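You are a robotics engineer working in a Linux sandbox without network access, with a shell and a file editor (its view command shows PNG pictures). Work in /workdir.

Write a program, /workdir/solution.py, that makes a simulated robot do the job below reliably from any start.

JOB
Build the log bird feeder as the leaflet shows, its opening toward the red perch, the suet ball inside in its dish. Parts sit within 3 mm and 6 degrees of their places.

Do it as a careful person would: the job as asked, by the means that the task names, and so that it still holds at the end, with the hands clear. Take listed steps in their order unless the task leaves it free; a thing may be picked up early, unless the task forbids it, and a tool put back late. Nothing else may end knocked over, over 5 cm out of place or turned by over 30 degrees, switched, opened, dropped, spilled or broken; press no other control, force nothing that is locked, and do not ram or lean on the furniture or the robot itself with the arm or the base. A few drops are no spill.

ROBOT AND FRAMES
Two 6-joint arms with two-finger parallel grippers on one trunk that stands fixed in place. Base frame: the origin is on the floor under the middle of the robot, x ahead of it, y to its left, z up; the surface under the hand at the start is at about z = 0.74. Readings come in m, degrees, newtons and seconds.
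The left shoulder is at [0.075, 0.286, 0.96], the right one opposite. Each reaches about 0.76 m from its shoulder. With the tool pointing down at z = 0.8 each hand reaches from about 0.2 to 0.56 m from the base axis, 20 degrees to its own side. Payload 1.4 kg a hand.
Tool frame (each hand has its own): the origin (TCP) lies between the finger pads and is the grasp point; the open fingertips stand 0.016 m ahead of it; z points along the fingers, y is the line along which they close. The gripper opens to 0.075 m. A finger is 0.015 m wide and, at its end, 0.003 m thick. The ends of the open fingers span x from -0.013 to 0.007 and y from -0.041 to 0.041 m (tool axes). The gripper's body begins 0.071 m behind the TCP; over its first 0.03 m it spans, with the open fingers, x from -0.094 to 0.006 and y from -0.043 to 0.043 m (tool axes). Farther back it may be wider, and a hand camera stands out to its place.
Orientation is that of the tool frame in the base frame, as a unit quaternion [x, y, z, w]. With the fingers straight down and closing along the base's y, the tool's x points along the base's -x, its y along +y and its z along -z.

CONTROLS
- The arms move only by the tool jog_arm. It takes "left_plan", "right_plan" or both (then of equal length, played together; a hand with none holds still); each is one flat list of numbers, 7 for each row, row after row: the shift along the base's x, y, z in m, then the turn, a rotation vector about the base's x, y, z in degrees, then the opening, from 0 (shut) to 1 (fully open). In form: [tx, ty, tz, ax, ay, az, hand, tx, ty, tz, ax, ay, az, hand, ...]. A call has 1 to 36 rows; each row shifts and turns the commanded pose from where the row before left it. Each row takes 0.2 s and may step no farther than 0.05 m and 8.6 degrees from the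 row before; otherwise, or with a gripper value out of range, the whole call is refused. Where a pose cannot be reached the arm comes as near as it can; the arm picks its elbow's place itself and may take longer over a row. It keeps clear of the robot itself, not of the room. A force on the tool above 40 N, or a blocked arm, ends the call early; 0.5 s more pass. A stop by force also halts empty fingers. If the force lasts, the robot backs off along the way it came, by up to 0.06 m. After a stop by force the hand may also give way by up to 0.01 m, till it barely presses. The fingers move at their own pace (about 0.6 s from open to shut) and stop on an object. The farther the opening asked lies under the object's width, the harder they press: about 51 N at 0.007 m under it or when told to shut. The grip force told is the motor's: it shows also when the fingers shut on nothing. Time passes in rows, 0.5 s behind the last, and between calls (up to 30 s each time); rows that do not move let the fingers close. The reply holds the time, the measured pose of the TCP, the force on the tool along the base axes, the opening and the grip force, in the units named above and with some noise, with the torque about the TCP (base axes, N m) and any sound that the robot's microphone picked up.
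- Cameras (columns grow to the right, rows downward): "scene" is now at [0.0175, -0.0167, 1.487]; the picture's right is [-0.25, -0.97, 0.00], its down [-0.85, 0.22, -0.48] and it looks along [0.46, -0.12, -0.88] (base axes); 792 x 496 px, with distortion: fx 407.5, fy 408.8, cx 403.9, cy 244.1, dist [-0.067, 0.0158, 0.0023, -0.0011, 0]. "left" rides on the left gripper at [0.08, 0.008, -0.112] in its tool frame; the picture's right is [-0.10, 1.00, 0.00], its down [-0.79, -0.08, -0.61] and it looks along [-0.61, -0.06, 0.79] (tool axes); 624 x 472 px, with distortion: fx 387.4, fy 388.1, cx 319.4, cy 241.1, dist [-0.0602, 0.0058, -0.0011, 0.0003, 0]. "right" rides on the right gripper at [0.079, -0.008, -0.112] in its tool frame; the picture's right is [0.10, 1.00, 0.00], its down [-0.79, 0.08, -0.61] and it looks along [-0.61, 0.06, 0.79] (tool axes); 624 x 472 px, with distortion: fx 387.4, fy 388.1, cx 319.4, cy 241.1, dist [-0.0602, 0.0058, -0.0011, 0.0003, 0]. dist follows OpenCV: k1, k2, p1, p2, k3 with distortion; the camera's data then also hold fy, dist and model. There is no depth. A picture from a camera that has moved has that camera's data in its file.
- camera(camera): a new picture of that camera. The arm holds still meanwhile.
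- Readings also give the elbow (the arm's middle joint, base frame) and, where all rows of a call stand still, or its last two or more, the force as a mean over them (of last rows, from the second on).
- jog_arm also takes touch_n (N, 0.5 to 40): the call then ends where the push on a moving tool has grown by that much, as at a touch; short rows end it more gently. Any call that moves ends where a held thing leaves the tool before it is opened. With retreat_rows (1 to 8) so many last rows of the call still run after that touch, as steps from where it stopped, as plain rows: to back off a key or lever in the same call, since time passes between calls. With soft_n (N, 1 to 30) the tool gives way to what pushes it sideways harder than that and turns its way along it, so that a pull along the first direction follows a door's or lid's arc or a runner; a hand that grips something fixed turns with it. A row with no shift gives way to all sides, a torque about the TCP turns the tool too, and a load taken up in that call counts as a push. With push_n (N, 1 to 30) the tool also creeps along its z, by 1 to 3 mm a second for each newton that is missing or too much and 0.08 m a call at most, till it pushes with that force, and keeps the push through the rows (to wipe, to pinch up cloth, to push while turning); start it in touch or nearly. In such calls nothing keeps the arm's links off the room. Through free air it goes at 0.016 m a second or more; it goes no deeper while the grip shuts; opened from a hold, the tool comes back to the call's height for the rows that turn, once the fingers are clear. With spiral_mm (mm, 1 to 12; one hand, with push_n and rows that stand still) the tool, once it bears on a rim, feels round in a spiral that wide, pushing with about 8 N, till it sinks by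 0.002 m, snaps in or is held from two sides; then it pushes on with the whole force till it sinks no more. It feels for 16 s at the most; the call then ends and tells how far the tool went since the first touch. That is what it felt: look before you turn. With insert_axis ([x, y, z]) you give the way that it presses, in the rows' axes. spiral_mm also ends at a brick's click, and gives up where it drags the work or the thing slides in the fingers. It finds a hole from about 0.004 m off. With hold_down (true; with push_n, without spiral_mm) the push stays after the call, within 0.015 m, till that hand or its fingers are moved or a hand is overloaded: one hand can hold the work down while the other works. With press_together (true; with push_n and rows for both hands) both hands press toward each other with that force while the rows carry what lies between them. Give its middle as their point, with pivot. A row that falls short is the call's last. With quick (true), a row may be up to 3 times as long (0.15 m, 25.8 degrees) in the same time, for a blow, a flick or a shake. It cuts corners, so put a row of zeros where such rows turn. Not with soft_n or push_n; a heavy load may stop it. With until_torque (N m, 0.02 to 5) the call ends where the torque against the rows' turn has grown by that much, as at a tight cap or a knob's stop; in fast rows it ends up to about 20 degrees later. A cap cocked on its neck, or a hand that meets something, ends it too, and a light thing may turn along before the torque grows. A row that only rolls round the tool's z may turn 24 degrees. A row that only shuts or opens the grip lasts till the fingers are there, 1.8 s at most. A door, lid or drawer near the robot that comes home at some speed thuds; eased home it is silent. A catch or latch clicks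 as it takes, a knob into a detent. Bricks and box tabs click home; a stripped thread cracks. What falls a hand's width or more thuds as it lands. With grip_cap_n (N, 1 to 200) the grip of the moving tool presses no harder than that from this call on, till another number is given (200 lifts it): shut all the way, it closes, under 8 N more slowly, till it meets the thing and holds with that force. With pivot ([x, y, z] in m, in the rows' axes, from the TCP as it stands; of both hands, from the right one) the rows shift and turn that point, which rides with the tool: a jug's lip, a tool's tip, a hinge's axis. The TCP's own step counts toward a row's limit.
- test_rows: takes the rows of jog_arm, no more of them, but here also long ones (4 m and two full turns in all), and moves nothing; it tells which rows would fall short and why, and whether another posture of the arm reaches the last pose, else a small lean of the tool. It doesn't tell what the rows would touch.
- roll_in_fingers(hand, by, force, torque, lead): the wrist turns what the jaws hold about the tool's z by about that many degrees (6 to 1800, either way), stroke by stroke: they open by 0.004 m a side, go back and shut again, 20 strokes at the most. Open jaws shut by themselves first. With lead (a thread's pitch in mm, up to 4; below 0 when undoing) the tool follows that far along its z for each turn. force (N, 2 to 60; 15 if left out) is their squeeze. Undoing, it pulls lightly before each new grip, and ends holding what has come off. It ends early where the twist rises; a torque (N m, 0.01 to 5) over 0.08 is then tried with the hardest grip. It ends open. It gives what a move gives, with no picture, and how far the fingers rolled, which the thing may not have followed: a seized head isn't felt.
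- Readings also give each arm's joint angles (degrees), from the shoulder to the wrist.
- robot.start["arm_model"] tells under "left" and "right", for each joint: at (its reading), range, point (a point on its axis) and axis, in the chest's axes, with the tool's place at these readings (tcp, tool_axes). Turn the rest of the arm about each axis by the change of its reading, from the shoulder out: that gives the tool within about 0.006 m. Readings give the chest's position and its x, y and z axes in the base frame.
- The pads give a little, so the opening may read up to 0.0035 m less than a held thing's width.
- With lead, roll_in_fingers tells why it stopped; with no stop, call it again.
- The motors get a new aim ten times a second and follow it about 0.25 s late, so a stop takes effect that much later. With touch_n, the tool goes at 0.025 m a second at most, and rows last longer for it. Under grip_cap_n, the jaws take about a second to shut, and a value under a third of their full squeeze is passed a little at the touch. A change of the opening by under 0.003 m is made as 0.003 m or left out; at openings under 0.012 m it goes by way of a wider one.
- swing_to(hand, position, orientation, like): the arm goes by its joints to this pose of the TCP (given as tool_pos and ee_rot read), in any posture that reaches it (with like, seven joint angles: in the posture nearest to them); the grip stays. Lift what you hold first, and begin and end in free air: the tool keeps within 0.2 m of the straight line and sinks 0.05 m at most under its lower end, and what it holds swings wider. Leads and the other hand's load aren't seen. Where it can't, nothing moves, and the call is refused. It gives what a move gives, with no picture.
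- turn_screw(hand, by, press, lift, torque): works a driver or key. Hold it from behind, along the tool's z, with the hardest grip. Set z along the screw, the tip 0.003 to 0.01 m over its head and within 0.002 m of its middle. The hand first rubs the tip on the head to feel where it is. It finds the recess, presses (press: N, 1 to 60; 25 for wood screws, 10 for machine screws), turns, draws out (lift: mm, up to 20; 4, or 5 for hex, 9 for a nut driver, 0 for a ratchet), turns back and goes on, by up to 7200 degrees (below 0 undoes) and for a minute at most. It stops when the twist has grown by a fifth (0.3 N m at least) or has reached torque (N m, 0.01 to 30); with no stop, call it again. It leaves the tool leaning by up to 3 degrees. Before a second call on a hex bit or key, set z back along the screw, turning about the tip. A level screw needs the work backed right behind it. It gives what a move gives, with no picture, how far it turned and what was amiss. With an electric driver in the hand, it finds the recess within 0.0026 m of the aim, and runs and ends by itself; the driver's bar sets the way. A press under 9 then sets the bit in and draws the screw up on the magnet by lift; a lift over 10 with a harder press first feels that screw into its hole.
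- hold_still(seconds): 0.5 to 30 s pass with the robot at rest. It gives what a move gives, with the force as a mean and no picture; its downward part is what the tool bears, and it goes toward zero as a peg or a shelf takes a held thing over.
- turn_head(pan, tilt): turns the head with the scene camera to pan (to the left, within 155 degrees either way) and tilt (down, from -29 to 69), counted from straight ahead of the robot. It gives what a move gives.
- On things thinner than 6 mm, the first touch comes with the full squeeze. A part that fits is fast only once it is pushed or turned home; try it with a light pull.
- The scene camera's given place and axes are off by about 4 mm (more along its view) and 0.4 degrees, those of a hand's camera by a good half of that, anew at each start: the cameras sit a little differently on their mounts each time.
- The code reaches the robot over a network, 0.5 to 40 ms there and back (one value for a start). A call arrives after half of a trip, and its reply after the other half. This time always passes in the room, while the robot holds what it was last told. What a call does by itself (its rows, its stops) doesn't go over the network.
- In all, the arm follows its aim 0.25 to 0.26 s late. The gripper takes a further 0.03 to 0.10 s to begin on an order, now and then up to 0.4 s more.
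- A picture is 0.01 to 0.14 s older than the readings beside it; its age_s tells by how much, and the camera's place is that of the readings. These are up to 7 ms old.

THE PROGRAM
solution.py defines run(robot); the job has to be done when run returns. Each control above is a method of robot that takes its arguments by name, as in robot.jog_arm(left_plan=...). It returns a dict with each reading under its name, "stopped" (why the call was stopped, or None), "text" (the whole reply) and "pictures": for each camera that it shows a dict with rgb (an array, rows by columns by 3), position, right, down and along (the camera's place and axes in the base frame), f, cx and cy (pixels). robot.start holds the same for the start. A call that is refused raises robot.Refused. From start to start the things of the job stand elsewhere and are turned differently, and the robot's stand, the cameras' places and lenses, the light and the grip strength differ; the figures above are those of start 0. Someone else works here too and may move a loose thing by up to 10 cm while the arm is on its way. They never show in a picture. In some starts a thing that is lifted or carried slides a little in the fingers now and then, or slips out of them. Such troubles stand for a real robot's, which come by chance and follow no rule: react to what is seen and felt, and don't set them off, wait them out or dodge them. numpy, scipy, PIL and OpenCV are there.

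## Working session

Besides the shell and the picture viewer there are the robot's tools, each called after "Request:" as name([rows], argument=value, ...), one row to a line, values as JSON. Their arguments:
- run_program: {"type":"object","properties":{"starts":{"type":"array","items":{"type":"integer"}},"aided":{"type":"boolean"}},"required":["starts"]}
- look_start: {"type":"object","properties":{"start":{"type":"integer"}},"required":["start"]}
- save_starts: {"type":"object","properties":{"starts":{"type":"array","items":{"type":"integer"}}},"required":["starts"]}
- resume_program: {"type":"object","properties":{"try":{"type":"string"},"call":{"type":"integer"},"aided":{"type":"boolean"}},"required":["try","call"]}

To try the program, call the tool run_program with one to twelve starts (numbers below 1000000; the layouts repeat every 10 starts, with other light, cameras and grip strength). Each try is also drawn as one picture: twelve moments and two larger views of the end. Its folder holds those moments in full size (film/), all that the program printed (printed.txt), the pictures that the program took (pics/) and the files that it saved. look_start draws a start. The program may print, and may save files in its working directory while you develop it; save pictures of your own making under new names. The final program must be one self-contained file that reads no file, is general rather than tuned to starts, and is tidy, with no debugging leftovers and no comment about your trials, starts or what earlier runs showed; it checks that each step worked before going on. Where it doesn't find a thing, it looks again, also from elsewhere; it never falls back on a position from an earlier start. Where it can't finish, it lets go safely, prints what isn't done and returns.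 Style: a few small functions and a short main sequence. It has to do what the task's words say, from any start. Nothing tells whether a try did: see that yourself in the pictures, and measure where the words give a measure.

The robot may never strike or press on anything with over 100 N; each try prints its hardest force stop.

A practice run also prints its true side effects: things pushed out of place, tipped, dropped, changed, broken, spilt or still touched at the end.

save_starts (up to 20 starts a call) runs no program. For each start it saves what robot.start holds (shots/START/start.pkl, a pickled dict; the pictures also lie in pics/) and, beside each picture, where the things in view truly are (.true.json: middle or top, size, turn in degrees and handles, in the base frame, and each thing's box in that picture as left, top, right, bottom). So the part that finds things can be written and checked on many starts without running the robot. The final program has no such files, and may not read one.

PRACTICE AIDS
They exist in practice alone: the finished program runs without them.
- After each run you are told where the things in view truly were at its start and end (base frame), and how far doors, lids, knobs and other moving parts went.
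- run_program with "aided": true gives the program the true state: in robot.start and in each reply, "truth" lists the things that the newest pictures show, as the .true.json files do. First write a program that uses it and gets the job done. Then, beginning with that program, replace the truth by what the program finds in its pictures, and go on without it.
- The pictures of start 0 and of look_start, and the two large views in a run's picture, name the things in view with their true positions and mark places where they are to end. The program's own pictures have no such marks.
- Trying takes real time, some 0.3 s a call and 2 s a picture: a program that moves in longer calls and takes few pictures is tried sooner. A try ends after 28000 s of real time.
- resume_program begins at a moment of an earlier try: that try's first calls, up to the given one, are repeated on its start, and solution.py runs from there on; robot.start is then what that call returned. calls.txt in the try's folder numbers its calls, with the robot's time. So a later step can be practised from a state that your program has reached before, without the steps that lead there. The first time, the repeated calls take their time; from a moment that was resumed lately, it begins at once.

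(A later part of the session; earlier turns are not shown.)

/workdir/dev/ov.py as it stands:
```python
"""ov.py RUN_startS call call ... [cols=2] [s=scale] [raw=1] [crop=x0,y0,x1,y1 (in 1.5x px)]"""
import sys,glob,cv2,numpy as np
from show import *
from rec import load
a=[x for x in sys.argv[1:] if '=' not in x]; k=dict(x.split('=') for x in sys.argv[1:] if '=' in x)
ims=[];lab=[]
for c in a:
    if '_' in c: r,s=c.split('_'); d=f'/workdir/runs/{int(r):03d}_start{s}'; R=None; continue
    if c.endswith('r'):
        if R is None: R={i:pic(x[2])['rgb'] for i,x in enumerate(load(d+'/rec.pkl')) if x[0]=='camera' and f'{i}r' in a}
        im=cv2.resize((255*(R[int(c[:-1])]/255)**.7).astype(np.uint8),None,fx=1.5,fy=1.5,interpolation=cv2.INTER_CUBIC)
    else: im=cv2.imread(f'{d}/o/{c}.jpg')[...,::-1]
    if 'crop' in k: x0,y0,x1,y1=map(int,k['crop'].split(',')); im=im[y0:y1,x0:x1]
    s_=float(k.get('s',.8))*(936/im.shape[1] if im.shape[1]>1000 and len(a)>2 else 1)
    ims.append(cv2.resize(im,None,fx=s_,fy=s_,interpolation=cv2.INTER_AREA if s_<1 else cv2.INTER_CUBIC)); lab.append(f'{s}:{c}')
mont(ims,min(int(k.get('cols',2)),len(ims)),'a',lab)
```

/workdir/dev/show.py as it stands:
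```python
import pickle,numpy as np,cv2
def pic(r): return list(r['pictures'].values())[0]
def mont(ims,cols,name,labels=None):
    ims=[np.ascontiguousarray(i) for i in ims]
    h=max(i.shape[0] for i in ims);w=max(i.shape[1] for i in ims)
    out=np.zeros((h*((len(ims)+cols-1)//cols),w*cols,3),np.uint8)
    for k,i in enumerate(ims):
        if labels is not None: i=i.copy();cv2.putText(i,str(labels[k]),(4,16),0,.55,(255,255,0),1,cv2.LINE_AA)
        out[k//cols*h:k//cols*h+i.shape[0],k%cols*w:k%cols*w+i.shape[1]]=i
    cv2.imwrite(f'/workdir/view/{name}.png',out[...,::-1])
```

```bash
cd /workdir; cat src/g_plan.py
```

```text
# ---------------------------------------------------------------- ways to hold the parts

Holds = namedtuple("Holds", "tools width cost")
PAD = np.array(box((-5, 1, 7), [0], (2, 8, 14))) * MM
ACROSS = {"x": turn("z", 90), "y": np.eye(4), "z": turn("x", 90)}

# The axis along which the fingers close, the width there, and the box in which they may pinch (mm).
FACES = {
    "cross": [("y", 18, (-70, 0, 7), (70, 0, 25)), ("z", 32, (-28, -5, 16), (28, 5, 16))],
    "long": [("y", 18, (-90, 0, 7), (90, 0, 25)), ("z", 32, (-48, -5, 16), (48, 5, 16))],
    "stub": [("y", 18, (-25, 0, 7), (25, 0, 25)), ("x", 50, (0, -10, 3), (0, 10, 29)),
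             ("z", 32, (16, -5, 16), (21, 5, 16)), ("z", 32, (-21, -5, 16), (-16, 5, 16))],
    "gable": [("y", 18, (-70, 0, 12), (70, 0, 34)), ("z", 49, (-1, -5, 24.5), (1, 5, 24.5))],
    "ridge": [("y", 14, (-105, 0, 12), (105, 0, 27)), ("z", 30, (-50, -5, 15), (50, 5, 15))],
    "roof": [("y", 12, (-95, -13, 16), (95, -13, 21)), ("z", 6, (78, -42, 3), (100, 42, 3)),
             ("z", 6, (-100, -42, 3), (-78, 42, 3))],
    "turret": [("y", 28, (-8, 0, 24), (8, 0, 38))],
    "dish": [("y", 54, (-3, 0, 15), (3, 0, 18)), ("y", 54, (-3, 0, 2), (3, 0, 6))],
    "ball": [("y", 40, (-1, 0, 21), (1, 0, 22))],
}


def symmetries(kind):
    count = {"roof": 1, "turret": 4, "dish": 24, "ball": 24}.get(kind, 2)
    turns = turn("z", np.arange(count) * 360 / count)
    flipped = turns @ shift(z=0.032) @ turn("x", 180)
    return np.vstack([turns, flipped]) if kind in ("cross", "long", "stub") else turns


def hold_cost(kind, tools, width):
    """Good holds are central, cover the pads, and leave the part in the camera's view and clear of the hand."""
    shape = SHAPES[kind]
    inside = shape.gaps(apply(tools, PAD).reshape(-1, 3)).min(1).reshape(len(tools), -1) < 0
    cover = np.ones(len(tools)) if kind in ("turret", "dish") else inside.mean(1)
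    x, y, z = np.moveaxis(apply(inverse(tools), shape.points[::1 + len(shape.points) // 300]) / MM, -1, 0)
    under_finger = (z < 18) & (x < 12) & (x > -12 + 0.85 * (z - 16))
    struck = (z < -50) | (under_finger & (np.abs(y) > width / MM / 2 + 1.5))
    unseen = (x - 80 > -0.14 * (z + 112)).any(1)
    lever = length((tools @ PINCH)[:, :3, 3] - shape.middle)
    return np.where(struck.any(1) | (cover < 0.3), np.inf, 4 * (1 - cover) ** 2 + (lever / 0.06) ** 2 + 0.6 * unseen)


@functools.cache
def holds_of(kind, count=2500):
    dice, found = np.random.default_rng(0), []
    for axis, width, low, high in FACES[kind]:
        tools = (dice.choice(symmetries(kind), count) @ shift(*dice.uniform(low, high, (count, 3)).T * MM) @ ACROSS[axis]
                 @ turn("y", dice.uniform(0, 360, count)) @ turn("z", dice.choice([0, 180], count)) @ inverse(PINCH))
        found.append((tools, np.full(count, width * MM), hold_cost(kind, tools, width * MM)))
    holds = Holds(*map(np.concatenate, zip(*found)))
    return cheapest(holds, holds.cost, len(holds.cost))


def cheapest(options, cost, count):
    """The possible options at a new cost; of too many, the cheaper ones and some others."""
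    order = np.argsort(cost)[:np.isfinite(cost).sum()]
    if len(order) > count:
        order = order[np.unique((np.linspace(0, 0.85, count) ** 3 * (len(order) - count)).astype(int) + np.arange(count))]
    return type(options)(*(field[order] for field in options._replace(cost=cost)))


# ---------------------------------------------------------------- room to move

def thinned(points, spacing):
    kept, room = [], np.full(len(points), np.inf)
    while room.max() > spacing:
        kept.append(points[room.argmax()])
        room = np.minimum(room, length(points - kept[-1]))
    return np.array(kept)


FINGER_POINTS = np.vstack([SHAPES["finger"].corners, thinned(SHAPES["finger"].points[SHAPES["finger"].points[:, 2] > -0.03], 0.005),
                           thinned(SHAPES["finger"].points, 0.016)])
PALM_POINTS = thinned(np.vstack([SHAPES["palm"].corners, SHAPES["palm"].points]), 0.016)


def hand_points(opening):
    finger = FINGER_POINTS + np.multiply.outer(opening / 2, [0, 1, 0])[..., None, :]
    return np.concatenate([finger, finger * [1, -1, 1], np.broadcast_to(PALM_POINTS, (*np.shape(opening), *PALM_POINTS.shape))], -2)


class Ground:
    """Height maps of the table and what stands on it, grown by three margins."""
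    CELL, CORNER, SIZE, MARGINS = 0.002, np.array([-0.4, -1.1]), np.array([750, 1100]), (0.002, 0.006, 0.014)

    def __init__(self, table, bodies):
        x, y = np.ogrid[:self.SIZE[0], :self.SIZE[1]]
        x, y = x * self.CELL + self.CORNER[0], y * self.CELL + self.CORNER[1]
        (near, right), (far, left) = table.min(0), table.max(0)
        over_table = (x > max(near, 0.185)) & (x < far) & (y > right - 0.03) & (y < left + 0.03)
        height = np.where(over_table, 0, np.where(np.hypot(x - 0.06, np.abs(y) - 0.3) < 0.47, 0.9, 2)).astype(np.float32)
        for body in bodies:
            low, patch = self.patch(body.kind, body.world.tobytes())
            window = height[low[0]:low[0] + patch.shape[0], low[1]:low[1] + patch.shape[1]]
            np.maximum(window, patch, out=window)
        self.maps = []
        for margin in self.MARGINS:
            brush = cv2.getStructuringElement(cv2.MORPH_ELLIPSE, (2 * round(margin / self.CELL) + 1,) * 2)
            self.maps.append(np.maximum(cv2.dilate(height, brush) + margin * 0.7, TABLE_Z + 0.002 + margin / 4))

    @classmethod
    def cells(cls, points):
        return np.clip((points[..., :2] - cls.CORNER) / cls.CELL + 0.5, 0, cls.SIZE - 1).astype(int)

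    @classmethod
    @functools.lru_cache(100)
    def patch(cls, kind, placing):
        T, shape = np.frombuffer(placing).reshape(4, 4), SHAPES[kind]
        cells = cls.cells(apply(T, shape.corners))
        low, high = cells.min(0), cells.max(0) + 1
        grid = np.moveaxis(np.mgrid[low[0]:high[0], low[1]:high[1]], 0, -1) * cls.CELL + cls.CORNER - T[:2, 3]
        rays = np.c_[grid.reshape(-1, 2) / 50, np.full(grid.size // 2, -1)]
        distance = shape.cast(50 * T[2, :3], rays @ T[:3, :3])[0]
        return low, (T[2, 3] + 50 - distance).reshape(grid.shape[:2])

    def depths(self, points):
        """For each margin, how deep the deepest of each set of points lies in the ground."""
        cells = self.cells(points) @ [self.SIZE[1], 1]
        return np.array([(height.take(cells) - points[..., 2]).max(-1) for height in self.maps])

    def crowding(self, points):
        tight, close, near = self.depths(points)
        return np.where(tight > 0.002, np.inf, np.maximum(tight, 0) / 0.0004 + 1.5 * np.clip(close / 0.006, 0, 1) + 0.4 * np.clip(near / 0.006, 0, 1))


def strain(arm, tools):
    """Grows as the arm nears full stretch, a joint's end or a posture in which it has had trouble."""
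    q = arm.true_angles(tools)
    bent = np.minimum(q[..., 2], q[..., 2] - arm.errors[1, 2] + 2 * DEG) / DEG
    room = np.minimum(q - arm.errors[1] - JOINT_LOW, JOINT_HIGH - q + arm.errors[1]) / DEG
    room[..., 2] = np.where(bent < 90, 90, room[..., 2])
    cost = (np.maximum(48 - bent, 0) / 20) ** 2 + ((np.maximum(12 - room, 0) / 8) ** 2).sum(-1)
    cost += sum(2 * np.exp(-(length(q - arm.errors[1] - posture) / 0.3) ** 2) for posture in arm.unlucky)
    return np.where((bent > 20) & (room > 1).all(-1), cost, np.inf)


def effort(arm, tools, opening, ground, rise=0.035):
    """The cost of coming down into these tool poses."""
    cost = strain(arm, tools)
    for chunk in np.array_split(np.argwhere(np.isfinite(cost)), 1 + np.isfinite(cost).sum() // 2000):
        at = tuple(chunk.T)
        cost[at] = np.maximum(cost[at], strain(arm, shift(z=rise) @ tools[at])) + 1 + tools[at][:, 2, 2]
        cost[at] += ground.crowding(apply(tools[at], hand_points(np.broadcast_to(opening, cost.shape)[at])))
    return cost


def nearness(arm, tools, other):
    """Grows as an arm with its tool in these poses comes close to the other arm."""
    links = arm.links_at(arm.angles_for(tools))
    points = np.concatenate([apply(T, body.shape.spots[:30]) for T, body in zip(links, arm.bodies)], 1).reshape(-1, 3)
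    gaps = np.min([body.shape.gaps(apply(inverse(body.world), points)).min(1) for body in other.bodies], 0)
    return (np.maximum(0.06 - gaps.reshape(len(tools), -1).min(1), 0) / 0.012) ** 2


def way_to(arm, goal, ground):
    """A short chain of postures that takes the arm, and what it holds, over everything to the goal."""
    points = hand_points(max(arm.grip, arm.opening))[::2]
    if arm.held:
        points = np.vstack([points, apply(arm.held_pose(), arm.held.shape.spots[:60])])

    def raised(q):
        high = np.r_[q[0], np.array([5, 88, 55, 0]) * DEG, q[5]]
        return np.array([q + share * (high - q) - [0, lift * DEG, 0, 0, 0, 0] for share, lift in (
            (0, 0), (0.15, 0), (0.3, 0), (0.6, 0), (1, 0), (0, 4), (0, 9), (0, 18), (0.25, 9), (0.5, 14))])

    def cost(a, b):
        _, wrist, tool = arm.links_at(np.linspace(a, b, 16 + int(np.abs(b - a).max() * 10)))
        tight, _, near = ground.depths(np.concatenate([apply(tool, points), apply(wrist, SHAPES["wrist"].corners)], -2))
        span = length((b - a) * [1, 1, 0.7, 0.5, 0.4, 0.3])
        return span * (1 + (3000 * np.maximum(tight, 0) + 200 * np.maximum(near + 0.015, 0)).mean(0))

    ups, downs = raised(arm.aim), raised(goal)
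    total = cost(arm.aim, ups)[:, None] + cost(ups[:, None], downs) + cost(downs, goal)
    i, j = np.unravel_index(total.argmin(), total.shape)
    return [ups[i]] * bool(i) + [downs[j]] * bool(j) + [goal]


# ---------------------------------------------------------------- planning a part's journey

Picks = namedtuple("Picks", "tools width cost approach opening")
Leg = namedtuple("Leg", "cost action arm hold target taker_hold", defaults=[None] * 5)
RELEASE_GAP, RELEASE_HEIGHT = 0.009, 0.002
EASY = 4


def picks_of(part, arm, ground, skews=4):
    """The holds that an arm can take on a lying part, also with the fingers askew where it is far away."""
    holds, dice = holds_of(part.kind), np.random.default_rng(0)
    placed = part.world @ holds.tools
    index = np.repeat(np.flatnonzero((placed[:, 2, 2] < -0.35) & (np.abs(placed[:, 2, 1]) < 0.6)), skews + 2)
    lean, twist = dice.uniform(-1, 1, (2, len(index))) * [[35], [50]] * (np.arange(len(index)) % (skews + 2) > 1)
    lean, twist = lean * dice.random(len(index)) ** 2, twist * dice.random(len(index)) ** 0.5 * (part.kind != "dish")
    pinches = placed[index] @ PINCH
    level = unit(np.cross(pinches[:, :3, 1], [0, 0, 1])) * lean[:, None] * DEG
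    pinches[:, :3, :3] = turn("z", twist)[:, :3, :3] @ Rotation.from_rotvec(level).as_matrix() @ pinches[:, :3, :3]
    gap = dice.uniform(8, 26, len(index)) + np.hypot(lean, twist) * dice.uniform(0.3, 1, len(index))
    opening, tools = np.minimum(holds.width[index] + gap * MM, FULL_OPENING), pinches @ inverse(PINCH)
    cost = holds.cost[index] + effort(arm, tools, opening, ground) + 3 * (lean != 0) + (lean / 10) ** 2 + (twist / 15) ** 2
    to_end = (part.shape.high[0] - np.abs((holds.tools[index] @ PINCH)[:, 0, 3])) / MM
    cost += (np.maximum(0.5 * np.abs(twist) - to_end, 0) / 3) ** 2
    return cheapest(Picks(holds.tools[index], holds.width[index], cost, inverse(part.world) @ tools, opening), cost, 300)


def from_above(tools, seat):
    """Whether a hand can leave a seat upward; otherwise it has to draw back sideways."""
    return np.abs(tools[..., :3, 1] @ seat[:3, 2]) < 0.5


def seat_costs(kind, seat, arm, holds, ground):
    """For each hold the least cost of setting the part in its seat, and the part's pose for that.

    The camera should look down on the house, and the fingers should centre the turret along the ridge."""
    leans = np.array([0, -2.5, 2.5, -5, 5, -8, 8] if kind in ("long", "ridge") else [0])
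    seat = seat @ shift(z=0.007 if kind == "ball" else RELEASE_HEIGHT)
    poses = (seat @ shift(z=0.007) @ turn("x", leans)[:, None] @ shift(z=-0.007) @ symmetries(kind)).reshape(-1, 4, 4)
    tools = poses[:, None] @ holds.tools
    cost = 1.5 * effort(arm, tools, holds.width + RELEASE_GAP, ground, 0.025)
    cost += np.repeat(np.abs(leans) / 2.5, len(symmetries(kind)))[:, None]
    cost += np.where(from_above(tools, seat), 0, 2 + 2 * strain(arm, tools @ shift(z=-0.05)))
    cost += (8 if kind in ("turret", "dish") else 2) * (1 + (tools @ arm.camera.local)[..., 2, 2]) ** 2
    cost += 10 * (kind == "turret") * (tools[..., :3, 1] @ seat[:3, 1]) ** 2
    return cost.min(0), poses[cost.argmin(0)]


def free_places(kind, ground, count=120):
    """Upright poses for a part on bare table within easy reach, with a cost for being hemmed in."""
    dice, shape = np.random.default_rng(0), SHAPES[kind]
    x, y = dice.uniform(0.27, 0.52, 3000), np.clip(dice.normal(0, dice.choice([0.06, 0.3], 3000)), -0.55, 0.55)
    places = on_table(x, y, dice.uniform(0, 360, len(x)))
    rims = [apply(places, shape.spots * [1, 1, 0] + shape.spot_normals * [room, room, 0] + [0, 0, 0.01]) for room in (0.004, 0.025)]
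    touching, hemmed = (ground.depths(rim)[2] > 0 for rim in rims)
    return places[~touching][:count], 0.5 * hemmed[~touching][:count]


def meeting_costs(arm, holds, meetings, ground):
    tools = meetings[:, None] @ holds.tools
    own_side = SIDE[arm.side] * apply(tools, [-WRIST_TO_TCP])[..., 0, 1]
    cornered = np.isinf(strain(arm, tools @ shift(z=-0.04)))
    return effort(arm, tools, holds.width, ground, 0) + 3 * cornered + (np.maximum(0.12 - own_side, 0) / 0.04) ** 2


def clash_costs(first, second):
    """Grows as two hands on one part, or on their ways to it, come close to each other."""
    points = hand_points(np.minimum(second.width + 0.025, FULL_OPENING))[:, ::2]
    points = np.concatenate([points - [0, 0, back] for back in (0, 0.03, 0.06)], 1)
    gaps = []
    for tool, width in zip(first.tools, first.width):
        seen = apply(inverse(tool) @ second.tools, points).reshape(-1, 3)
        beside = np.c_[seen[:, 0], np.maximum(np.abs(seen[:, 1]) - width / 2 - 0.008, 0.002), seen[:, 2]]
        gap = np.minimum(SHAPES["palm"].gaps(seen).min(1) - 0.008, SHAPES["finger"].gaps(beside).min(1))
        gaps.append(gap.reshape(len(points), -1).min(1))
    return np.where(np.greater(gaps, 0.005), (0.012 / np.maximum(gaps, 0.005)) ** 2, np.inf)


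class Journey:
    """Chooses the next leg for a part: into its seat, onto a handier place on the table, or to the other hand."""

    def __init__(self, kind, seat, arms, ground):
        self.kind, self.seat, self.arms, self.ground = kind, seat, arms, ground

    def places(self):
        return free_places(self.kind, self.ground)

    @functools.cache
    def last_holds(self, arm):
        """The holds with which an arm can seat the part; without a seat, the good ones."""
        holds = holds_of(self.kind)
        holds = cheapest(holds, holds.cost, 24000 // len(symmetries(self.kind)))
        if self.seat is None:
            return cheapest(holds, np.where(holds.tools[:, 2, 2] < -0.8, holds.cost, np.inf), 40)
        return cheapest(holds, holds.cost + seat_costs(self.kind, self.seat, arm, holds, self.ground)[0], 40)

    def table_costs(self, arm, holds):
        """The cost of each place (and each way up, for logs) with each hold."""
        places, crowding = self.places
        ways = symmetries(self.kind)[::1 + len(symmetries(self.kind)) // 6]
        cost = effort(arm, places[:, None, None] @ ways[:, None] @ holds.tools, holds.width + 0.016, self.ground)
        return cost.min(1) + crowding[:, None] + holds.cost, places[:, None] @ ways[cost.argmin(1)]

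    def to_seat(self, arm, holds):
        if self.seat is None:
            return Leg(np.inf)
        cost, poses = seat_costs(self.kind, self.seat, arm, holds, self.ground)
        i = (cost + holds.cost).argmin()
        return Leg(cost[i] + holds.cost[i], "seat", arm, one_of(holds, i), poses[i])

    def onward_costs(self):
        return np.hstack([self.table_costs(arm, self.last_holds(arm))[0] for arm in self.arms]).min(1, initial=25)

    def to_table(self, arm, holds):
        holds = cheapest(holds, holds.cost, 30)
        cost, poses = self.table_costs(arm, holds)
        cost += 2 + self.onward_costs[:, None]
        place, i = np.unravel_index(cost.argmin(), cost.shape)
        return Leg(cost[place, i], "table", arm, one_of(holds, i), poses[place, i])

    def to_other_hand(self, arm, holds):
        taker, dice = next(other for other in self.arms if other is not arm), np.random.default_rng(0)
        holds, wanted = cheapest(holds, holds.cost, 30), self.last_holds(taker)
        if not len(wanted.cost):
            wanted = Journey(self.kind, None, self.arms, self.ground).last_holds(taker)
            wanted = wanted._replace(cost=wanted.cost + 4 + self.onward_costs.min())
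        meetings = shift(dice.uniform(0.34, 0.5, 500), 0, dice.uniform(0.9, 1.04, 500))
        meetings[:, :3, :3] = Rotation.random(500, 0).as_matrix()
        meetings = meetings @ pose(-SHAPES[self.kind].middle)
        cost = ((meeting_costs(arm, holds, meetings, self.ground) + holds.cost)[:, :, None] + clash_costs(holds, wanted)
                + (meeting_costs(taker, wanted, meetings, self.ground) + wanted.cost)[:, None] + 6)
        meeting, i, j = np.unravel_index(cost.argmin(), cost.shape)
        return Leg(cost[meeting, i, j], "hand", arm, one_of(holds, i), meetings[meeting], one_of(wanted, j))

    def last_resort(self, arm):
        """A pose in which a part in an awkward hold can be let go on the table, whichever way up it comes."""
        tools = (self.places[0][:, None] @ turn("y", range(-60, 61, 20)) @ DOWN).reshape(-1, 4, 4)
        points = np.vstack([apply(arm.held_pose(), arm.held.shape.corners), hand_points(arm.opening) + [0, 0, 0.004]])
        tools = shift(z=TABLE_Z + 0.002 - apply(tools, points)[..., 2].min(1)) @ tools
        poses = tools @ arm.held_pose()
        return poses[(effort(arm, tools, arm.opening + 0.016, self.ground) - 20 * poses[:, 2, 2] + 300 * poses[:, 2, 3]).argmin()]

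    def next_leg(self, options):
        """The best leg from any of these (arm, holds)."""
        best = Leg(np.inf)
        for plan, good_enough in ((self.to_seat, 5), (self.to_table, 14), (self.to_other_hand, 0)):
            legs = [plan(arm, holds) for arm, holds in options if len(holds.cost)]
            best = min([best, *legs], key=lambda leg: leg.cost)
            if best.cost < good_enough:
                break
        return best


def one_of(options, index):
    return type(options)(*(field[index] for field in options))


def in_house(x, y, z, yaw=0):
    return shift(x * MM, y * MM, z * MM) @ turn("z", yaw)


FRONT_ROOF = in_house(0, -35.75, 140.1) @ turn("x", ROOF_PITCH) @ shift(y=-0.015)

# The leaflet's steps: each part, its seat on the base (the perch is at -y) and how deep it engages (mm).
Step = namedtuple("Step", "number kind seat depth")
STEPS = [Step(number, kind, seat, depth * MM) for number, (kind, seat, depth) in enumerate([
    ("dish", in_house(0, 0, 22), 7), ("ball", in_house(0, 0, 26), 20),
    ("cross", in_house(-65, 0, 33, 90), 14), ("cross", in_house(65, 0, 33, 90), 14),
    ("long", in_house(0, 45, 51), 14), ("stub", in_house(-65, -45, 51), 14), ("stub", in_house(65, -45, 51), 14),
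    ("cross", in_house(-65, 0, 69, 90), 14), ("cross", in_house(65, 0, 69, 90), 14),
    ("long", in_house(0, 45, 87), 14), ("long", in_house(0, -45, 87), 14),
    ("gable", in_house(-65, 0, 105, 90), 14), ("gable", in_house(65, 0, 105, 90), 14),
    ("ridge", in_house(0, 0, 138), 16),
    ("roof", turn("z", 180) @ FRONT_ROOF, 12), ("roof", FRONT_ROOF, 12),
    ("turret", in_house(0, 0, 168), 14),
])]
LAST_ROOF = STEPS[-2]
```

```bash
cd /workdir; cat src/f_arm.py
```

```text
# ---------------------------------------------------------------- one arm

MOUNTS = {side: nudge(np.r_[np.multiply(place, MM), np.multiply(lean, DEG)]) for side, place, lean in (
    ("left", (79.45, 7.85, -111.88), (-28.44, -31.35, 91.77)),
    ("right", (80.54, -8.78, -111.35), (-30.57, -27.72, 81.09)))}
FULL_OPENING = 0.075
PINCH = shift(0.001, 0, 0.008)
JOINT_FRICTION = np.array([0.1, 0.3, 0.3, 0.5, 0.6, 0.45]) * DEG

# How far the true arm may be from its readings: the shoulder's place, each joint's zero, its sag and its play
# under the hand's weight, the tool's place, and a rest that holds for nearby postures only.
ERROR_SIZES = np.sqrt(np.r_[spread(10, 1).diagonal(), (np.array([1.5, 1.5, 2, 3.5, 3, 3]) * DEG) ** 2,
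                            (np.array([0.01, 1.5, 2, 4, 4, 4]) * DEG) ** 2,
                            (np.array([0.01, 0.01, 0.01, 0.5, 0.5, 0.4]) * DEG) ** 2,
                            spread(1.5, 0.4).diagonal(), spread(1.5, 0.45).diagonal()])


class Trouble(Exception):
    """A step did not go as planned."""


def camera_pose(picture):
    axes = np.array([picture[name] for name in ("right", "down", "along")]).T
    return pose(picture["position"], Rotation.from_matrix(axes).as_matrix())


class Arm:
    """Moves one arm by joint angles and learns from its camera where the hand truly is."""

    def __init__(self, robot, side):
        self.robot, self.side = robot, side
        self.shoulder = shift(0.06, 0.3 * SIDE[side], robot.start["chest position"][2])
        self.errors, self.doubt = np.zeros((6, 6)), np.diag(ERROR_SIZES ** 2)
        self.forearm, self.wrist, self.hand = (Body(np.eye(4), kind) for kind in ("forearm", "wrist", "palm"))
        self.camera = Body(MOUNTS[side], None, self.hand)
        self.fingers = [Body(np.eye(4), "finger", self.hand) for _ in range(2)]
        self.bodies = [self.forearm, self.wrist, self.hand, *self.fingers]
        self.pinch = Body(PINCH, None, self.hand)
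        self.held, self.good_hold, self.unlucky = None, True, []
        self.grip, self.lag = FULL_OPENING, JOINT_FRICTION
        self.read(robot.start)
        self.aim = self.seen_at = self.q

    def read(self, reply):
        tool = pose(reply[self.side + "_tool_pos"], Rotation.from_quat(reply[self.side + "_ee_rot"]).as_matrix())
        self.q, self.opening = backward(inverse(self.shoulder) @ tool), reply[self.side + "_opening"]
        self.force = np.array(reply[self.side + "_wrist_force"])
        self.forearm.local, self.wrist.local, self.hand.local = self.links_at(self.q)
        for finger, sign in zip(self.fingers, (1, -1)):
            finger.local = np.diag([1, sign, 1, 1]) @ shift(y=self.opening / 2)

    def loads(self, q):
        levers = weight_levers(q)
        return np.stack([np.ones_like(levers), levers, np.tanh(levers / 0.008)], -2)

    def links_at(self, q):
        """The true poses of forearm, wrist and tool at these readings."""
        frames = joint_frames(q + (self.loads(q) * self.errors[1:4]).sum(-2))
        return self.shoulder @ nudge(self.errors[0]) @ [frames[2], frames[3], frames[6] @ nudge(self.errors[4:].sum(0))]

    def tool_at(self, q):
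        return self.links_at(q)[2]

    def true_angles(self, T, **limit):
        return backward(inverse(self.shoulder @ nudge(self.errors[0])) @ T @ inverse(nudge(self.errors[4:].sum(0))), **limit)

    def angles_for(self, T):
        """The readings at which the tool truly has these poses, or comes near them with the elbow still bent."""
        q = self.true_angles(T, least_bend=max(9 * DEG + self.errors[1, 2], 5 * DEG))
        return np.clip(q - (self.loads(q - self.errors[1]) * self.errors[1:4]).sum(-2), JOINT_LOW, JOINT_HIGH)

    def shortfall(self, T):
        return length(offset(self.tool_at(self.angles_for(T)), T)[:3])

    def sensitivity(self):
        T, J = forward(self.q), jacobian(self.q)
        back = T[:3, :3].T
        carried = np.block([[back, back @ np.cross(T[:3, 3], np.eye(3))], [0 * back, back]])
        return np.hstack([carried, *(J * load for load in self.loads(self.q)), np.eye(6), np.eye(6)])

    def expect(self):
        """The pose that the hand should have now, and its covariance."""
        kept = np.r_[np.ones(30), np.full(6, 0.9 * math.exp(-length(self.q - self.seen_at) / 0.6))]
        self.errors[5] *= kept[-1]
        self.doubt = self.doubt * np.outer(kept, kept) + np.diag((1 - kept ** 2) * ERROR_SIZES ** 2)
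        self.seen_at, self.hand.local, H = self.q, self.tool_at(self.q), self.sensitivity()
        return self.hand.local, H @ self.doubt @ H.T

    def learn(self, doubt):
        """Takes over the hand's pose as a fit has left it."""
        H, seen = self.sensitivity(), self.hand.local
        before = H @ self.doubt @ H.T
        gain = self.doubt @ H.T @ np.linalg.inv(before)
        for _ in range(3):
            self.errors += (gain @ offset(self.tool_at(self.q), seen)).reshape(6, 6)
        self.doubt -= gain @ (before - doubt) @ gain.T

    @property
    def rest(self):
        """A posture out of the head's view; what the hand holds stays over the table."""
        return np.array([SIDE[self.side] * (25 if self.held else 80), 0, 103, 68, 0, 0]) * DEG

    def bearing(self, point):
        return math.atan2(*(point - self.shoulder[:3, 3])[1::-1]) / DEG

    def distance(self, point):
        return length((point - self.shoulder[:3, 3])[:2])

    def homeward(self, point):
        return unit((self.shoulder[:3, 3] - point) * [1, 1, 0])

    def held_pose(self):
        return self.pinch.local @ self.held.local

    def picture(self):
        picture = self.robot.camera(camera=self.side)["pictures"][self.side]
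        self.q = backward(inverse(self.shoulder) @ camera_pose(picture) @ inverse(MOUNTS[self.side]))
        return picture

    def find_fingers(self, pictures):
        """Measures how the camera sits on its mount: in the mean of unlike pictures only the fingers stay dark."""
        view, mount = View(pictures[0] | {"rgb": np.mean([p["rgb"] for p in pictures], 0)}, self.camera), MOUNTS[self.side]
        view.chances[..., METAL] = np.interp(colour_features(view.rgb)[..., 0], (-0.5, -0.1), (1, 0))
        view.chances[..., CLOTH] = 1 - view.chances[..., METAL]

        def rated(start):
            self.camera.local = start
            outlines, _ = fit([view], self.fingers, {self.camera: (mount, spread([2, 2, 3], 0.25))}, (20, 12, 8, 5, 3), [self.hand])
            return outlines[0].support(self.fingers)[0], self.camera.local

        starts = [mount @ pose(np.multiply(step, MM)) for step in [(0, 0, 0), *box((-2, 2), (-2, 2), (-4, 4))]]
        self.camera.local = max(map(rated, starts), key=itemgetter(0))[1]

    def follow(self, path, pace=1.0, **options):
        """Goes straight from one set of joint angles to the next, at that share of the greatest speed."""
        rows = []
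        for (a, b), share in zip(itertools.pairwise([self.aim, *path]), np.broadcast_to(pace, len(path))):
            fine = self.steps(a, b, 20)
            most = max(length(fine[:, :3]).max() / 0.045, length(fine[:, 3:]).max() / 8, np.abs(b - a).max() / 4)
            rows += list(self.steps(a, b, max(1, math.ceil(20 * most / share))))
        self.aim = path[-1]
        for part in np.array_split(np.c_[rows, np.full(len(rows), self.grip / FULL_OPENING)], math.ceil(len(rows) / 36)):
            reply = self.robot.jog_arm(**{self.side + "_plan": part.ravel().tolist()}, **options)
            self.read(self.robot.hold_still(seconds=1.5) if reply["stopped"] else reply)
            self.check(reply)

    def check(self, reply):
        """Raises the trouble that has ended a move early, if any."""
        short_by = length((forward(self.q) - forward(self.aim))[:3, 3]) * ("out of reach" in reply["text"])
        if reply["stopped"] or short_by > 0.012:
            self.aim = self.q
        if self.held and self.opening < 0.0025:
            part, self.held, self.aim = self.held, None, self.q
            raise Trouble(f"the {part.kind} has slipped out of the fingers")
        if reply["stopped"] or short_by > (0.012 if "would meet" in reply["text"] else 0.05):
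            raise Trouble(f"the {self.side} arm {reply['stopped'] or 'cannot get there'}")

    @staticmethod
    def steps(a, b, count):
        T = forward(np.linspace(a, b, count + 1))
        turns = Rotation.from_matrix(T[1:, :3, :3] @ T[:-1, :3, :3].transpose(0, 2, 1))
        return np.c_[np.diff(T[:, :3, 3], axis=0), turns.as_rotvec(degrees=True)]

    def line(self, start, goal):
        step = offset(start, goal)
        shares = np.linspace(0, 1, 2 + int(length(step[:3]) / 0.007))
        return self.angles_for(np.array([start @ nudge(step * share) for share in shares]))

    def glide(self, goal, start=None, via=(), pace=0.2):
        """Moves the tool straight. From a given start, all joints first take up their play, so the stroke repeats well."""
        q = self.line(self.hand.world if start is None else start, goal)
        moving = np.abs(q[-1] - q[0]) > 0.7 * JOINT_FRICTION
        self.lag = np.where(moving, np.sign(q[-1] - q[0]) * JOINT_FRICTION, self.lag)
        run_up = [] if start is None else [*via, q[0] - 2.5 * self.lag, q[0] - 2.5 * self.lag, q[0] + self.lag]
        self.follow([*run_up, *(q[1:] + self.lag)], [0.8] * len(run_up) + [pace] * (len(q) - 1))

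    def settle(self):
        """After a glide through free air: works out from the readings where the commanded pose has got to."""
        self.aim = self.q + self.lag

    def set_grip(self, opening, **options):
        self.grip = min(opening, FULL_OPENING)
        self.follow([self.aim], **options)
```

```bash
cd /workdir/runs; for d in 029_* 033_*; do echo "$d"; grep -A8 "PICK ball" $d/out.txt | grep "PICK\|pinch\|DOWN\|SEAT" | grep -v "look rl\|look lr" | sed 's/.*\(pinch([^)]*)\).*/    \1/' | cut -c1-110 | tr '\n' '|' | sed 's/\[[0-9 s]*\]//g; s/q([^)|]*)*//g; s/mis0//g; s/lean-*0//g'; echo; done; cat ../dev/tracer.py | head -120
```

```text
029_start6000
 PICK ball right (636 -428 769) tilt28  c0.7 at(-1 0 22) w40 o63  |    pinch(-2.4 -0.2 -3.7 -0.1 0.0 -0.0)| DOWN ball right (281 -16 766) tilt28  |    pinch(-2.5 -0.2 -3.3 -0.1 -0.9 -0.0)| PICK ball right (281 -8 770) tilt1  c0.4 at(-0 0 22) w40 o65  |    pinch(-0.3 -0.2 -2.2 0.0 -0.4 0.0)| SEAT ball right (507 -206 803) tilt2  | PICK ball right (518 -158 791) tilt48  c2.2 at(-1 -0 21) w40 o50  |    pinch(2.6 -1.3 -5.2 0.0 4.2 0.1)| SEAT ball right (506 -208 800) tilt52  |
029_start6001
 PICK ball right (646 -123 769) tilt36  c0.6 at(-0 -0 22) w40 o55  |    pinch(-3.2 -0.2 -2.9 0.0 0.0 0.0)| DOWN ball right (281 -17 768) tilt36  |    pinch(-3.1 -0.2 -3.3 0.0 -0.3 0.0)| PICK ball right (280 -8 770) tilt1  c0.4 at(-0 -0 22) w40 o65  |    pinch(2.0 -0.1 -3.0 -0.0 -0.2 -0.0)| SEAT ball right (507 -198 800) tilt1  |
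029_start6002
 PICK ball right (660 -22 768) tilt42  c0.8 at(1 0 22) w40 o59  | PICK ball right (675 -24 766) tilt43  c1.5 at(1 -0 22) w40 o56  |    pinch(-0.1 -0.2 -0.3 0.0 -0.1 0.0)| SEAT ball right (504 -1 800) tilt43  |
029_start6003
 PICK ball right (646 -346 769) tilt27  c0.6 at(-0 0 22) w40 o56  |    pinch(-2.9 -0.1 -2.4 -0.0 -0.2 0.0)| DOWN ball right (280 -19 765) tilt27  |    pinch(-2.8 -0.1 -2.6 -0.0 -1.0 0.0)| PICK ball right (283 -14 770) tilt2  c0.4 at(-0 -0 22) w40 o58  |    pinch(0.7 -0.2 -1.4 0.0 -0.3 -0.1)| SEAT ball right (508 -205 799) tilt3  |
029_start6004
 PICK ball right (629 -509 769) tilt39  c0.6 at(-0 1 22) w40 o64  |    pinch(-1.1 -0.0 -2.8 0.0 -0.2 0.0)| DOWN ball right (329 -119 767) tilt39  |    pinch(-1.0 -0.0 -2.8 0.0 -0.1 0.0)| PICK ball right (331 -113 770) tilt2  c0.4 at(-0 1 22) w40 o57  |    pinch(0.1 -0.1 -1.0 0.1 0.2 -0.1)| SEAT ball right (499 -192 801) tilt2  |
029_start6005
 PICK ball right (656 -181 769) tilt33  c0.6 at(0 0 22) w40 o56  |    pinch(0.9 -0.2 -1.1 -0.0 -0.0 -0.0)| DOWN ball right (337 89 767) tilt33  |    pinch(1.2 -0.2 -1.6 -0.0 -0.3 -0.0)| PICK ball right (339 99 770) tilt1  c0.4 at(-0 0 22) w40 o65  |    pinch(-0.0 -0.3 -1.0 0.0 -0.2 -0.0)| SEAT ball right (508 -255 802) tilt2  |
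029_start6006
 PICK ball right (510 -401 770) tilt1  c0.4 at(-0 -0 22) w40 o56  |    pinch(-0.3 -0.3 -2.8 0.1 -0.4 0.1)| SEAT ball right (513 -247 801) tilt2  |
029_start6007
 PICK ball right (696 -508 768) tilt43  c0.7 at(1 -0 22) w40 o56  |    pinch(0.1 -0.3 -1.0 0.0 -0.0 -0.0)| SEAT ball right (512 -196 801) tilt44  |
029_start6008
 PICK ball right (655 -118 769) tilt36  c0.7 at(-0 -0 22) w40 o55  |    pinch(1.1 -0.2 0.1 -0.1 0.0 -0.0)| SEAT ball right (511 -153 803) tilt36  |
029_start6009
 PICK ball right (647 -185 769) tilt28  c0.5 at(-0 -0 22) w40 o63  |    pinch(1.8 -0.1 -1.1 0.1 0.1 -0.0)| SEAT ball right (512 -148 803) tilt28  |
029_start6012
 PICK ball right (649 -30 768) tilt43  c0.7 at(1 -0 22) w40 o56  |    pinch(2.4 -0.2 -0.3 0.0 -0.0 -0.0)| SEAT ball right (497 -6 803) tilt43  |
029_start6013
 PICK ball right (642 -343 769) tilt31  c0.5 at(-1 -1 22) w40 o63  |    pinch(-2.5 -0.3 -2.5 0.1 0.0 -0.0)| SEAT ball right (499 -203 802) tilt31  |
033_start7000
 PICK ball right (623 -420 769) tilt21  c1.1 at(0 1 22) w40 o62  |    pinch(2.9 -0.3 -5.5 -0.0 -0.4 -0.1)| DOWN ball right (293 -549 764) tilt21  |    pinch(3.3 -0.3 -6.1 -0.0 -0.6 -0.1)| PICK ball right (294 -542 770) tilt2  c0.4 at(-0 -0 22) w40 o58  |    pinch(-0.6 -0.3 -1.2 -0.0 -0.2 0.1)| SEAT ball right (499 -197 803) tilt3  |
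033_start7001
 PICK ball right (646 -117 769) tilt33  c0.6 at(0 0 22) w40 o56  |    pinch(-1.9 0.2 -2.5 -0.0 0.0 -0.0)| DOWN ball right (281 -18 768) tilt34  |    pinch(-1.7 0.2 -2.5 -0.0 -0.7 -0.0)| PICK ball right (277 -11 770) tilt1  c0.4 at(-1 -1 22) w40 o59  |    pinch(0.8 0.2 -1.7 -0.0 -0.1 0.0)| SEAT ball right (509 -196 801) tilt1  |
033_start7002
 PICK ball right (665 -26 768) tilt43  c0.9 at(-0 -0 22) w40 o65  |    pinch(3.4 -0.1 -0.2 -0.0 0.2 -0.0)| SEAT ball right (508 3 806) tilt43  |
033_start7003
 PICK ball right (645 -344 770) tilt31  c0.5 at(-1 -1 22) w40 o63  |    pinch(-3.4 -0.2 -3.0 0.0 -0.0 -0.0)| DOWN ball right (341 10 766) tilt31  |    pinch(-3.1 -0.2 -3.7 0.0 -0.1 -0.0)| PICK ball right (349 8 770) tilt1  c0.4 at(-0 0 22) w40 o51  |    pinch(3.2 -0.2 -1.3 -0.0 0.2 -0.0)| SEAT ball right (507 -207 801) tilt1  |
033_start7004
 PICK ball right (631 -520 769) tilt40  c0.6 at(-0 -0 22) w40 o54  |    pinch(-3.2 -2.4 -11.3 0.1 0.7 -0.1)| DOWN ball right (324 -112 762) tilt41  |    pinch(-4.3 -2.3 -7.6 0.1 0.1 -0.1)| PICK ball right (326 -103 770) tilt2  c0.4 at(-0 1 22) w40 o57  |    pinch(1.7 -0.3 -2.1 -0.1 0.1 -0.0)| SEAT ball right (502 -202 800) tilt2  |
033_start7005
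 PICK ball right (655 -181 769) tilt31  c0.6 at(1 0 21) w40 o58  |    pinch(0.1 -0.2 -1.0 -0.0 0.0 0.0)| SEAT ball right (507 -258 801) tilt31  |
033_start7006
 PICK ball right (507 -406 770) tilt1  c0.4 at(-1 -1 22) w40 o59  |    pinch(2.5 -0.2 -1.9 -0.1 -0.0 -0.0)| DOWN ball right (342 89 765) tilt1  |
033_start7007
 PICK ball right (685 -508 768) tilt43  c0.7 at(1 -0 22) w40 o56  |    pinch(4.8 -0.0 -1.1 0.1 0.1 0.0)| SEAT ball right (505 -201 804) tilt44  |
033_start7008
 PICK ball right (647 -117 769) tilt33  c0.6 at(-1 -0 21) w40 o54  |    pinch(-4.0 -0.2 -3.0 0.0 -0.1 -0.0)| DOWN ball right (327 -118 766) tilt33  |    pinch(-4.1 -0.1 -3.1 0.0 0.4 -0.0)| PICK ball right (329 -106 770) tilt1  c0.4 at(-1 -1 22) w40 o59  |    pinch(0.2 -0.2 -1.1 0.0 -0.0 -0.0)| SEAT ball right (506 -149 801) tilt1  |
033_start7009
 PICK ball right (639 -183 769) tilt28  c0.5 at(-0 -0 22) w40 o55  |    pinch(-1.8 -0.2 -2.3 -0.0 -0.2 0.0)| DOWN ball right (348 -379 766) tilt28  |    pinch(-1.1 -0.3 -1.5 -0.0 -0.7 -0.0)| PICK ball right (348 -383 770) tilt1  c0.4 at(-0 0 22) w40 o65  |    pinch(1.5 -0.3 -1.8 -0.0 -0.2 -0.0)| SEAT ball right (507 -149 802) tilt1  |
033_start7012
 PICK ball right (667 -30 768) tilt46  c0.7 at(0 0 22) w40 o59  |    pinch(-5.0 -0.1 -1.7 -0.0 7.5 -0.1)| DOWN ball right (349 91 765) tilt54  |    pinch(-5.1 -0.2 -1.4 -0.0 7.1 -0.1)| PICK ball right (359 108 770) tilt7  c0.4 at(0 -0 22) w40 o65  |    pinch(0.7 -0.3 -2.2 0.0 -0.1 -0.1)| SEAT ball right (510 -0 802) tilt8  |
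033_start7015
 PICK ball right (652 -170 770) tilt31  c0.6 at(-1 -1 22) w40 o63  |    pinch(-0.5 0.0 -1.4 0.0 0.1 -0.0)| SEAT ball right (507 -245 803) tilt31  |
"""debug wrapper: exec'd after the sources; logs to out.txt, saves overlays and bench state"""
import time,pickle,os,traceback,sys
sys.path.insert(0,'/workdir/dev')
from rec import Rec
np.set_printoptions(precision=1,suppress=True,linewidth=250,floatmode='fixed')
_U=np.array([1e3,1e3,1e3,1/DEG,1/DEG,1/DEG])
_KIND={'pale cross log':'cross','long log':'long','corner stub':'stub','pale gable':'gable','dark ridge beam':'ridge','shingle roof panel':'roof','red bell turret':'turret','green feed dish':'dish','suet ball':'ball','feeder base':'base'}
class _D: pass
def P(*a): print(f'[{_D.robot.n} {time.time()-_D.t0:.0f}s]',*a,file=_D.out,flush=True)
def _draw(o,s=1.5):
    v=o.view; im=cv2.resize((255*(v.rgb/255)**.7).astype(np.uint8),None,fx=s,fy=s,interpolation=cv2.INTER_CUBIC)
    if len(o.points):
      for p,r in zip(v.project(o.placed()[0]),o.rim): cv2.circle(im,tuple(np.round(((p+.5)*s-.5)*8).astype(int)),7,(0,255,255) if r else (0,0,255),-1,cv2.LINE_AA,3)
    return im
def _f(v): return '('+' '.join(f'{x:.1f}' for x in v)+')'
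def _i(v): return '('+' '.join(f'{x:.0f}' for x in v)+')'
def _desc(T): return f"{_i(T[:3,3]*1e3)} tilt{math.degrees(math.acos(np.clip(-T[2,2],-1,1))):.0f} lean{math.degrees(math.asin(np.clip(T[2,1],-1,1))):.0f}"
class _Pk(pickle.Pickler):
    def persistent_id(s,o):
        if o is _D.robot: return 'robot'
        if isinstance(o,Shape): return next(k for k,v in SHAPES.items() if v is o)
        if isinstance(o,(Outline,View)): return 'none'
        if isinstance(o,type) and globals().get(o.__name__) is o: return 'class:'+o.__name__
def _state(b):
    os.makedirs('st',exist_ok=True); _Pk(open(f'st/{_D.robot.n}.pkl','wb')).dump(b)
def load_state(path,robot):
    class Up(pickle.Unpickler):
        def persistent_load(s,i): return robot if i=='robot' else None if i=='none' else globals()[i[6:]] if i.startswith('class:') else SHAPES[i]
    b=Up(open(path,'rb')).load(); b.outlines=[]; return b
def _wrap(owner,name,before=None,after=None):
    g=globals(); f=getattr(owner,name) if owner else g.get(name)
    if f is None: return
    def w(*a,**k):
        c=before(*a,**k) if before else None
        r=f(*a,**k)
        if after: after(r,c,*a,**k)
        return r
    setattr(owner,name,w) if owner else g.__setitem__(name,w)
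def _look_b(b,*arms,**k): _state(b); return [a.hand.local for a in arms],time.process_time()
def _look_a(r,c,b,*arms,**k):
    t=f'  look {"".join(a.side[0] for a in arms)} sup'+'/'.join(f'{o.support(b.things)[0]:.2f}'[1:] for o in b.outlines)+' '+' '.join('d'+_f(offset(T,a.hand.local)*_U) for T,a in zip(c[0],arms))
    p=_D.part
    if p is not None:
        t+=' part'+','.join('{:.2f}/{:.0f}'.format(*o.support([p]))[1:] for o in b.outlines)
        for a in b.arms:
            if a.held: t+=' pinch'+_f(offset(PINCH,a.pinch.local)*_U)
        if _D.goal: t+=' err'+_f(_D.goal()*_U)
        tr=[x for x in (_D.robot.truth or []) if _KIND.get(x['name'])==p.kind]
        if tr and p.parent:
            x=min(tr,key=lambda x:length(x['centre']-p.world[:3,3])); t+=f" T{_i((apply(p.world,p.shape.middle)-x['centre'])*1e3)}"
    P(t,'F'+_i(arms[0].force),f'{time.process_time()-c[1]:.1f}')
    os.makedirs('o',exist_ok=True)
    for i,o in enumerate(b.outlines): cv2.imwrite(f'o/{_D.robot.n}{"bc"[i-1] if i else ""}.jpg',_draw(o)[...,::-1],[1,85])
def _stock_a(r,c,b,v,*a,**k):
    new=[t for t in b.things if t not in c]; gone=[t for t in c if t not in b.things]
    if b.seated and b.outlines: P('  seats',' '.join('{}:{:.2f}/{:.0f}'.format(n,*b.support([p])) for n,p in b.seated.items()))
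    P('survey',r,len(b.things),'gone',[t.kind for t in gone],'new',[(t.kind,_i(t.world[:3,3]*1e3),round(t.world[2,2],1)) for t in new] if c else len(new))
    os.makedirs('o',exist_ok=True); cv2.imwrite(f'o/{_D.robot.n}.jpg',_draw(Outline(v,b.things),2)[...,::-1],[1,85])
def _stock_b(b,v,*a,**k): _state(b); return list(b.things)
def _pick_b(b,arm,part,pick,*a):
    _D.part=part; W=[None]
    _D.goal=lambda: offset(part.world@(pick.tools if part.parent else pick.approach),arm.hand.world)
    P('PICK',part.kind,arm.side,_desc(part.world@pick.approach),f'c{pick.cost:.1f} at{_i((pick.tools@PINCH)[:3,3]*1e3)} w{pick.width*1e3:.0f} o{pick.opening*1e3:.0f} mis{math.degrees(math.acos(min(1,pick.approach[:3,1]@pick.tools[:3,1]))):.0f} q{_i(arm.angles_for(part.world@pick.approach)/DEG)}')
def _put_b(name):
    def f(b,arm,target,*a):
        p=_D.part=arm.held; _D.goal=lambda: offset(target,p.world); T=target@inverse(arm.held_pose())
        if name=='HAND': tk=[x for x in b.arms if x is not arm][0]; _D.goal=lambda: offset(p.world@a[0].tools,tk.hand.world); P('taker',_desc(target@a[0].tools),_i(tk.angles_for(target@a[0].tools)/DEG),'at',_i((a[0].tools@PINCH)[:3,3]*1e3))
        P(name,p.kind,arm.side,_desc(T),'q'+_i(arm.angles_for(T)/DEG))
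    return f
_wrap(Bench,'look',_look_b,_look_a); _wrap(Bench,'take_stock',_stock_b,_stock_a)
_wrap(None,'pick_up',_pick_b); _wrap(None,'set_in',_put_b('SEAT')); _wrap(None,'set_down',_put_b('DOWN')); _wrap(None,'hand_over',_put_b('HAND'))
_wrap(None,'close_on',None,lambda r,c,arm,*a,**k:P(f'  shut {arm.opening*1e3:.1f}',_D.robot.last[arm.side+'_finger_force'],'F'+_i(arm.force)))
_wrap(None,'advance',lambda b,*a:(_state(b),P('=== STEP',b.due.number,b.due.kind)))
_wrap(None,'refit',lambda v,p,m,*a:m.local,lambda r,c,v,p,m,*a:r and P('  REFIT',p.kind,_f(offset(c,m.local)*_U)))
def _chk(b,arm,part,step):
    _D.goal=lambda: min((offset(T,part.local) for T in step.seat@symmetries(part.kind)),key=lambda e:length(e[3:])); P('  CHECK')
_wrap(None,'check_seat',_chk)
def _loc(r,c,clues,kind,*a):
    P('  LOCATE',kind,r and (_i(r.middle*1e3),'up',_f(r.world[2,:3]),'flat' if lies_flat(r) else 'propped'),f'{time.process_time()-c:.0f}s')
    for i,c in enumerate(clues if r else []): cv2.imwrite(f'o/{_D.robot.n}L{i}.jpg',_draw(Outline(c.view,[r],a[1]))[...,::-1],[1,85])
_wrap(None,'locate',lambda *a:time.process_time(),_loc)
_wrap(Arm,'find_fingers',None,lambda r,c,a,p:P('MOUNT',a.side,_f(offset(MOUNTS[a.side],a.camera.local)*_U)))
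def _dn(b,arm,part): _D.part=part; _D.goal=None; P('DRAG',part.kind,arm.side,_i(part.middle*1e3))
_wrap(None,'draw_near',_dn)
_wrap(Bench,'measure_house',None,lambda r,c,b,*a:P('HOUSE',' '.join(f'{s.kind[0]}{s.number}'+_f(b.base.world[:2,:3]@b.off_place(s)*1e3) for s in b.stacked)))
_run=run; _print=print
def print(*a,**k):
    if 'file' not in k: _print(f'[{_D.robot.n}] !!',*a,file=_D.out,flush=True)
    if 'file' not in k and sys.exc_info()[0] not in (None,Trouble): _print('!! CAUGHT',traceback.format_exc(),file=_D.out,flush=True)
    _print(*a,**k)
def run(robot):
    _D.robot=Rec(robot); _D.t0=time.time(); _D.out=open('out.txt','w'); _D.part=_D.goal=None; _D.robot.log=P
    try: (globals().get('dev_run') or _run)(_D.robot)
    except Exception: P(traceback.format_exc()); _print("CRASH",traceback.format_exc()[-150:])
    finally: P(f'END robot {_D.robot.spent:.0f}s cpu {time.process_time():.0f}s')
_wrap(Bench,'gauge',None,lambda r,c,b,*a:a[0].held and P('  LEAN',_f(b.top_offsets().mean(0)[:2]*1e3),'hand',_f(a[0].hand.world[:3,3]*1e3),' '.join(f'{s.kind[0]}{s.number}'+_f(b.base.world[:2,:3]@b.off_place(s)*1e3) for s in b.stacked[7:])))
def _bh(r,c,b,roof):
    _D.part=roof; _D.goal=lambda: offset(roof.world@r[1].tools,r[0].hand.world)
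    P('=== STRAIGHTEN',_f(b.top_offsets().mean(0)[:2]*1e3),r[0].side,_desc(roof.world@r[1].tools),'at',_i((r[1].tools@PINCH)[:3,3]*1e3),'q',_i(r[0].angles_for(roof.world@r[1].tools)/DEG))
_wrap(None,'batten_hold',None,_bh)
```

```bash
cd /workdir/dev; export OMP_NUM_THREADS=1; python ov.py 33_7009 758 758b 776 776b cols=2 s=0.8; python ocr.py 33 2>&1 | cut -c1-250
```

```text
33_7000 c2(0,0) c3(0,0) s6(-1,0) c8(-1,0) g11(-1,-1) g12(-1,-1) r13(-1,-1) r14(-1,0) r15(-1,-2) t16(-1,0)
33_7001 c2(0,0) c3(0,0) g11(0,1) g12(-1,1) r13(-1,0) r14(-1,0) r15(0,0) t16(-1,0)
33_7002 c2(0,0) c3(-1,0) s5(-1,1) s6(-1,1) c8(-2,0) g11(0,0,z-200) g12(-1,-1) r13(-1,-1) r14(-1,0) r15(0,-1) t16(-1,-1)
33_7003 c2(0,-1) c3(0,-1) c7(-1,-1) c8(-1,-1) g11(0,0) g12(-1,0) r13(-1,0) r14(-1,-2) r15(0,2) t16(-1,0,z-30)
33_7004 c2(0,0) c3(0,0) l4(-45,-65,z18) c8(0,0) g11(-2,-1,z-200) g12(-1,-1) r13(-2,0,z30) r14(-2,0) r15(-1,-2) t16(-2,0)
33_7005 c2(1,0) c3(0,0) l4(1,1) c7(1,0) c8(1,0) g11(0,0) g12(0,0) r13(0,0) r14(0,0,z-20) r15(0,-1) t16(0,0)
33_7006 c2(-249,162,z-33) l4(-50,-250,z-51) s6(59,-264,z-51) l10(-146,-326,z-87) g11(83,174,z-105) r13(17,-284,z-138) r14(-15,-444,z-132) r15(-6,472,z-132) t16(154,-245,z-168)
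33_7007 c2(0,0) c3(0,0) c7(1,1) g11(0,0) g12(0,0) r13(0,0) r14(0,1,z-20) r15(0,-1) t16(0,-1)
33_7008 c2(0,0) c3(0,-1) c8(-1,-1) l10(44,-66,z-18) g11(-1,0) g12(-1,0) r13(-1,0) r14(-1,-1) r15(0,2) t16(0,0,z-30)
33_7009 c2(1,19,z-164) c3(0,-1) l4(-45,-66,z18) s5(7,-1) s6(0,-1) c8(0,-1) g11(1,-2) g12(1,-2) r13(1,-2) r14(1,-2) r15(1,-1) t16(1,-3)
33_7012 c2(-200,0) c3(0,0) s5(0,0) s6(0,0) c8(0,-1) g11(-1,-1,z-200) g12(0,-1) r13(-1,-1) r14(-1,-1) r15(0,0) t16(0,-1)
33_7015 c2(1,21,z-164) c3(-1,0) l4(0,0) c8(-2,1) g11(0,0) g12(-2,0) r13(-1,0) r14(-1,-1) r15(-1,0) t16(-1,-1)
```

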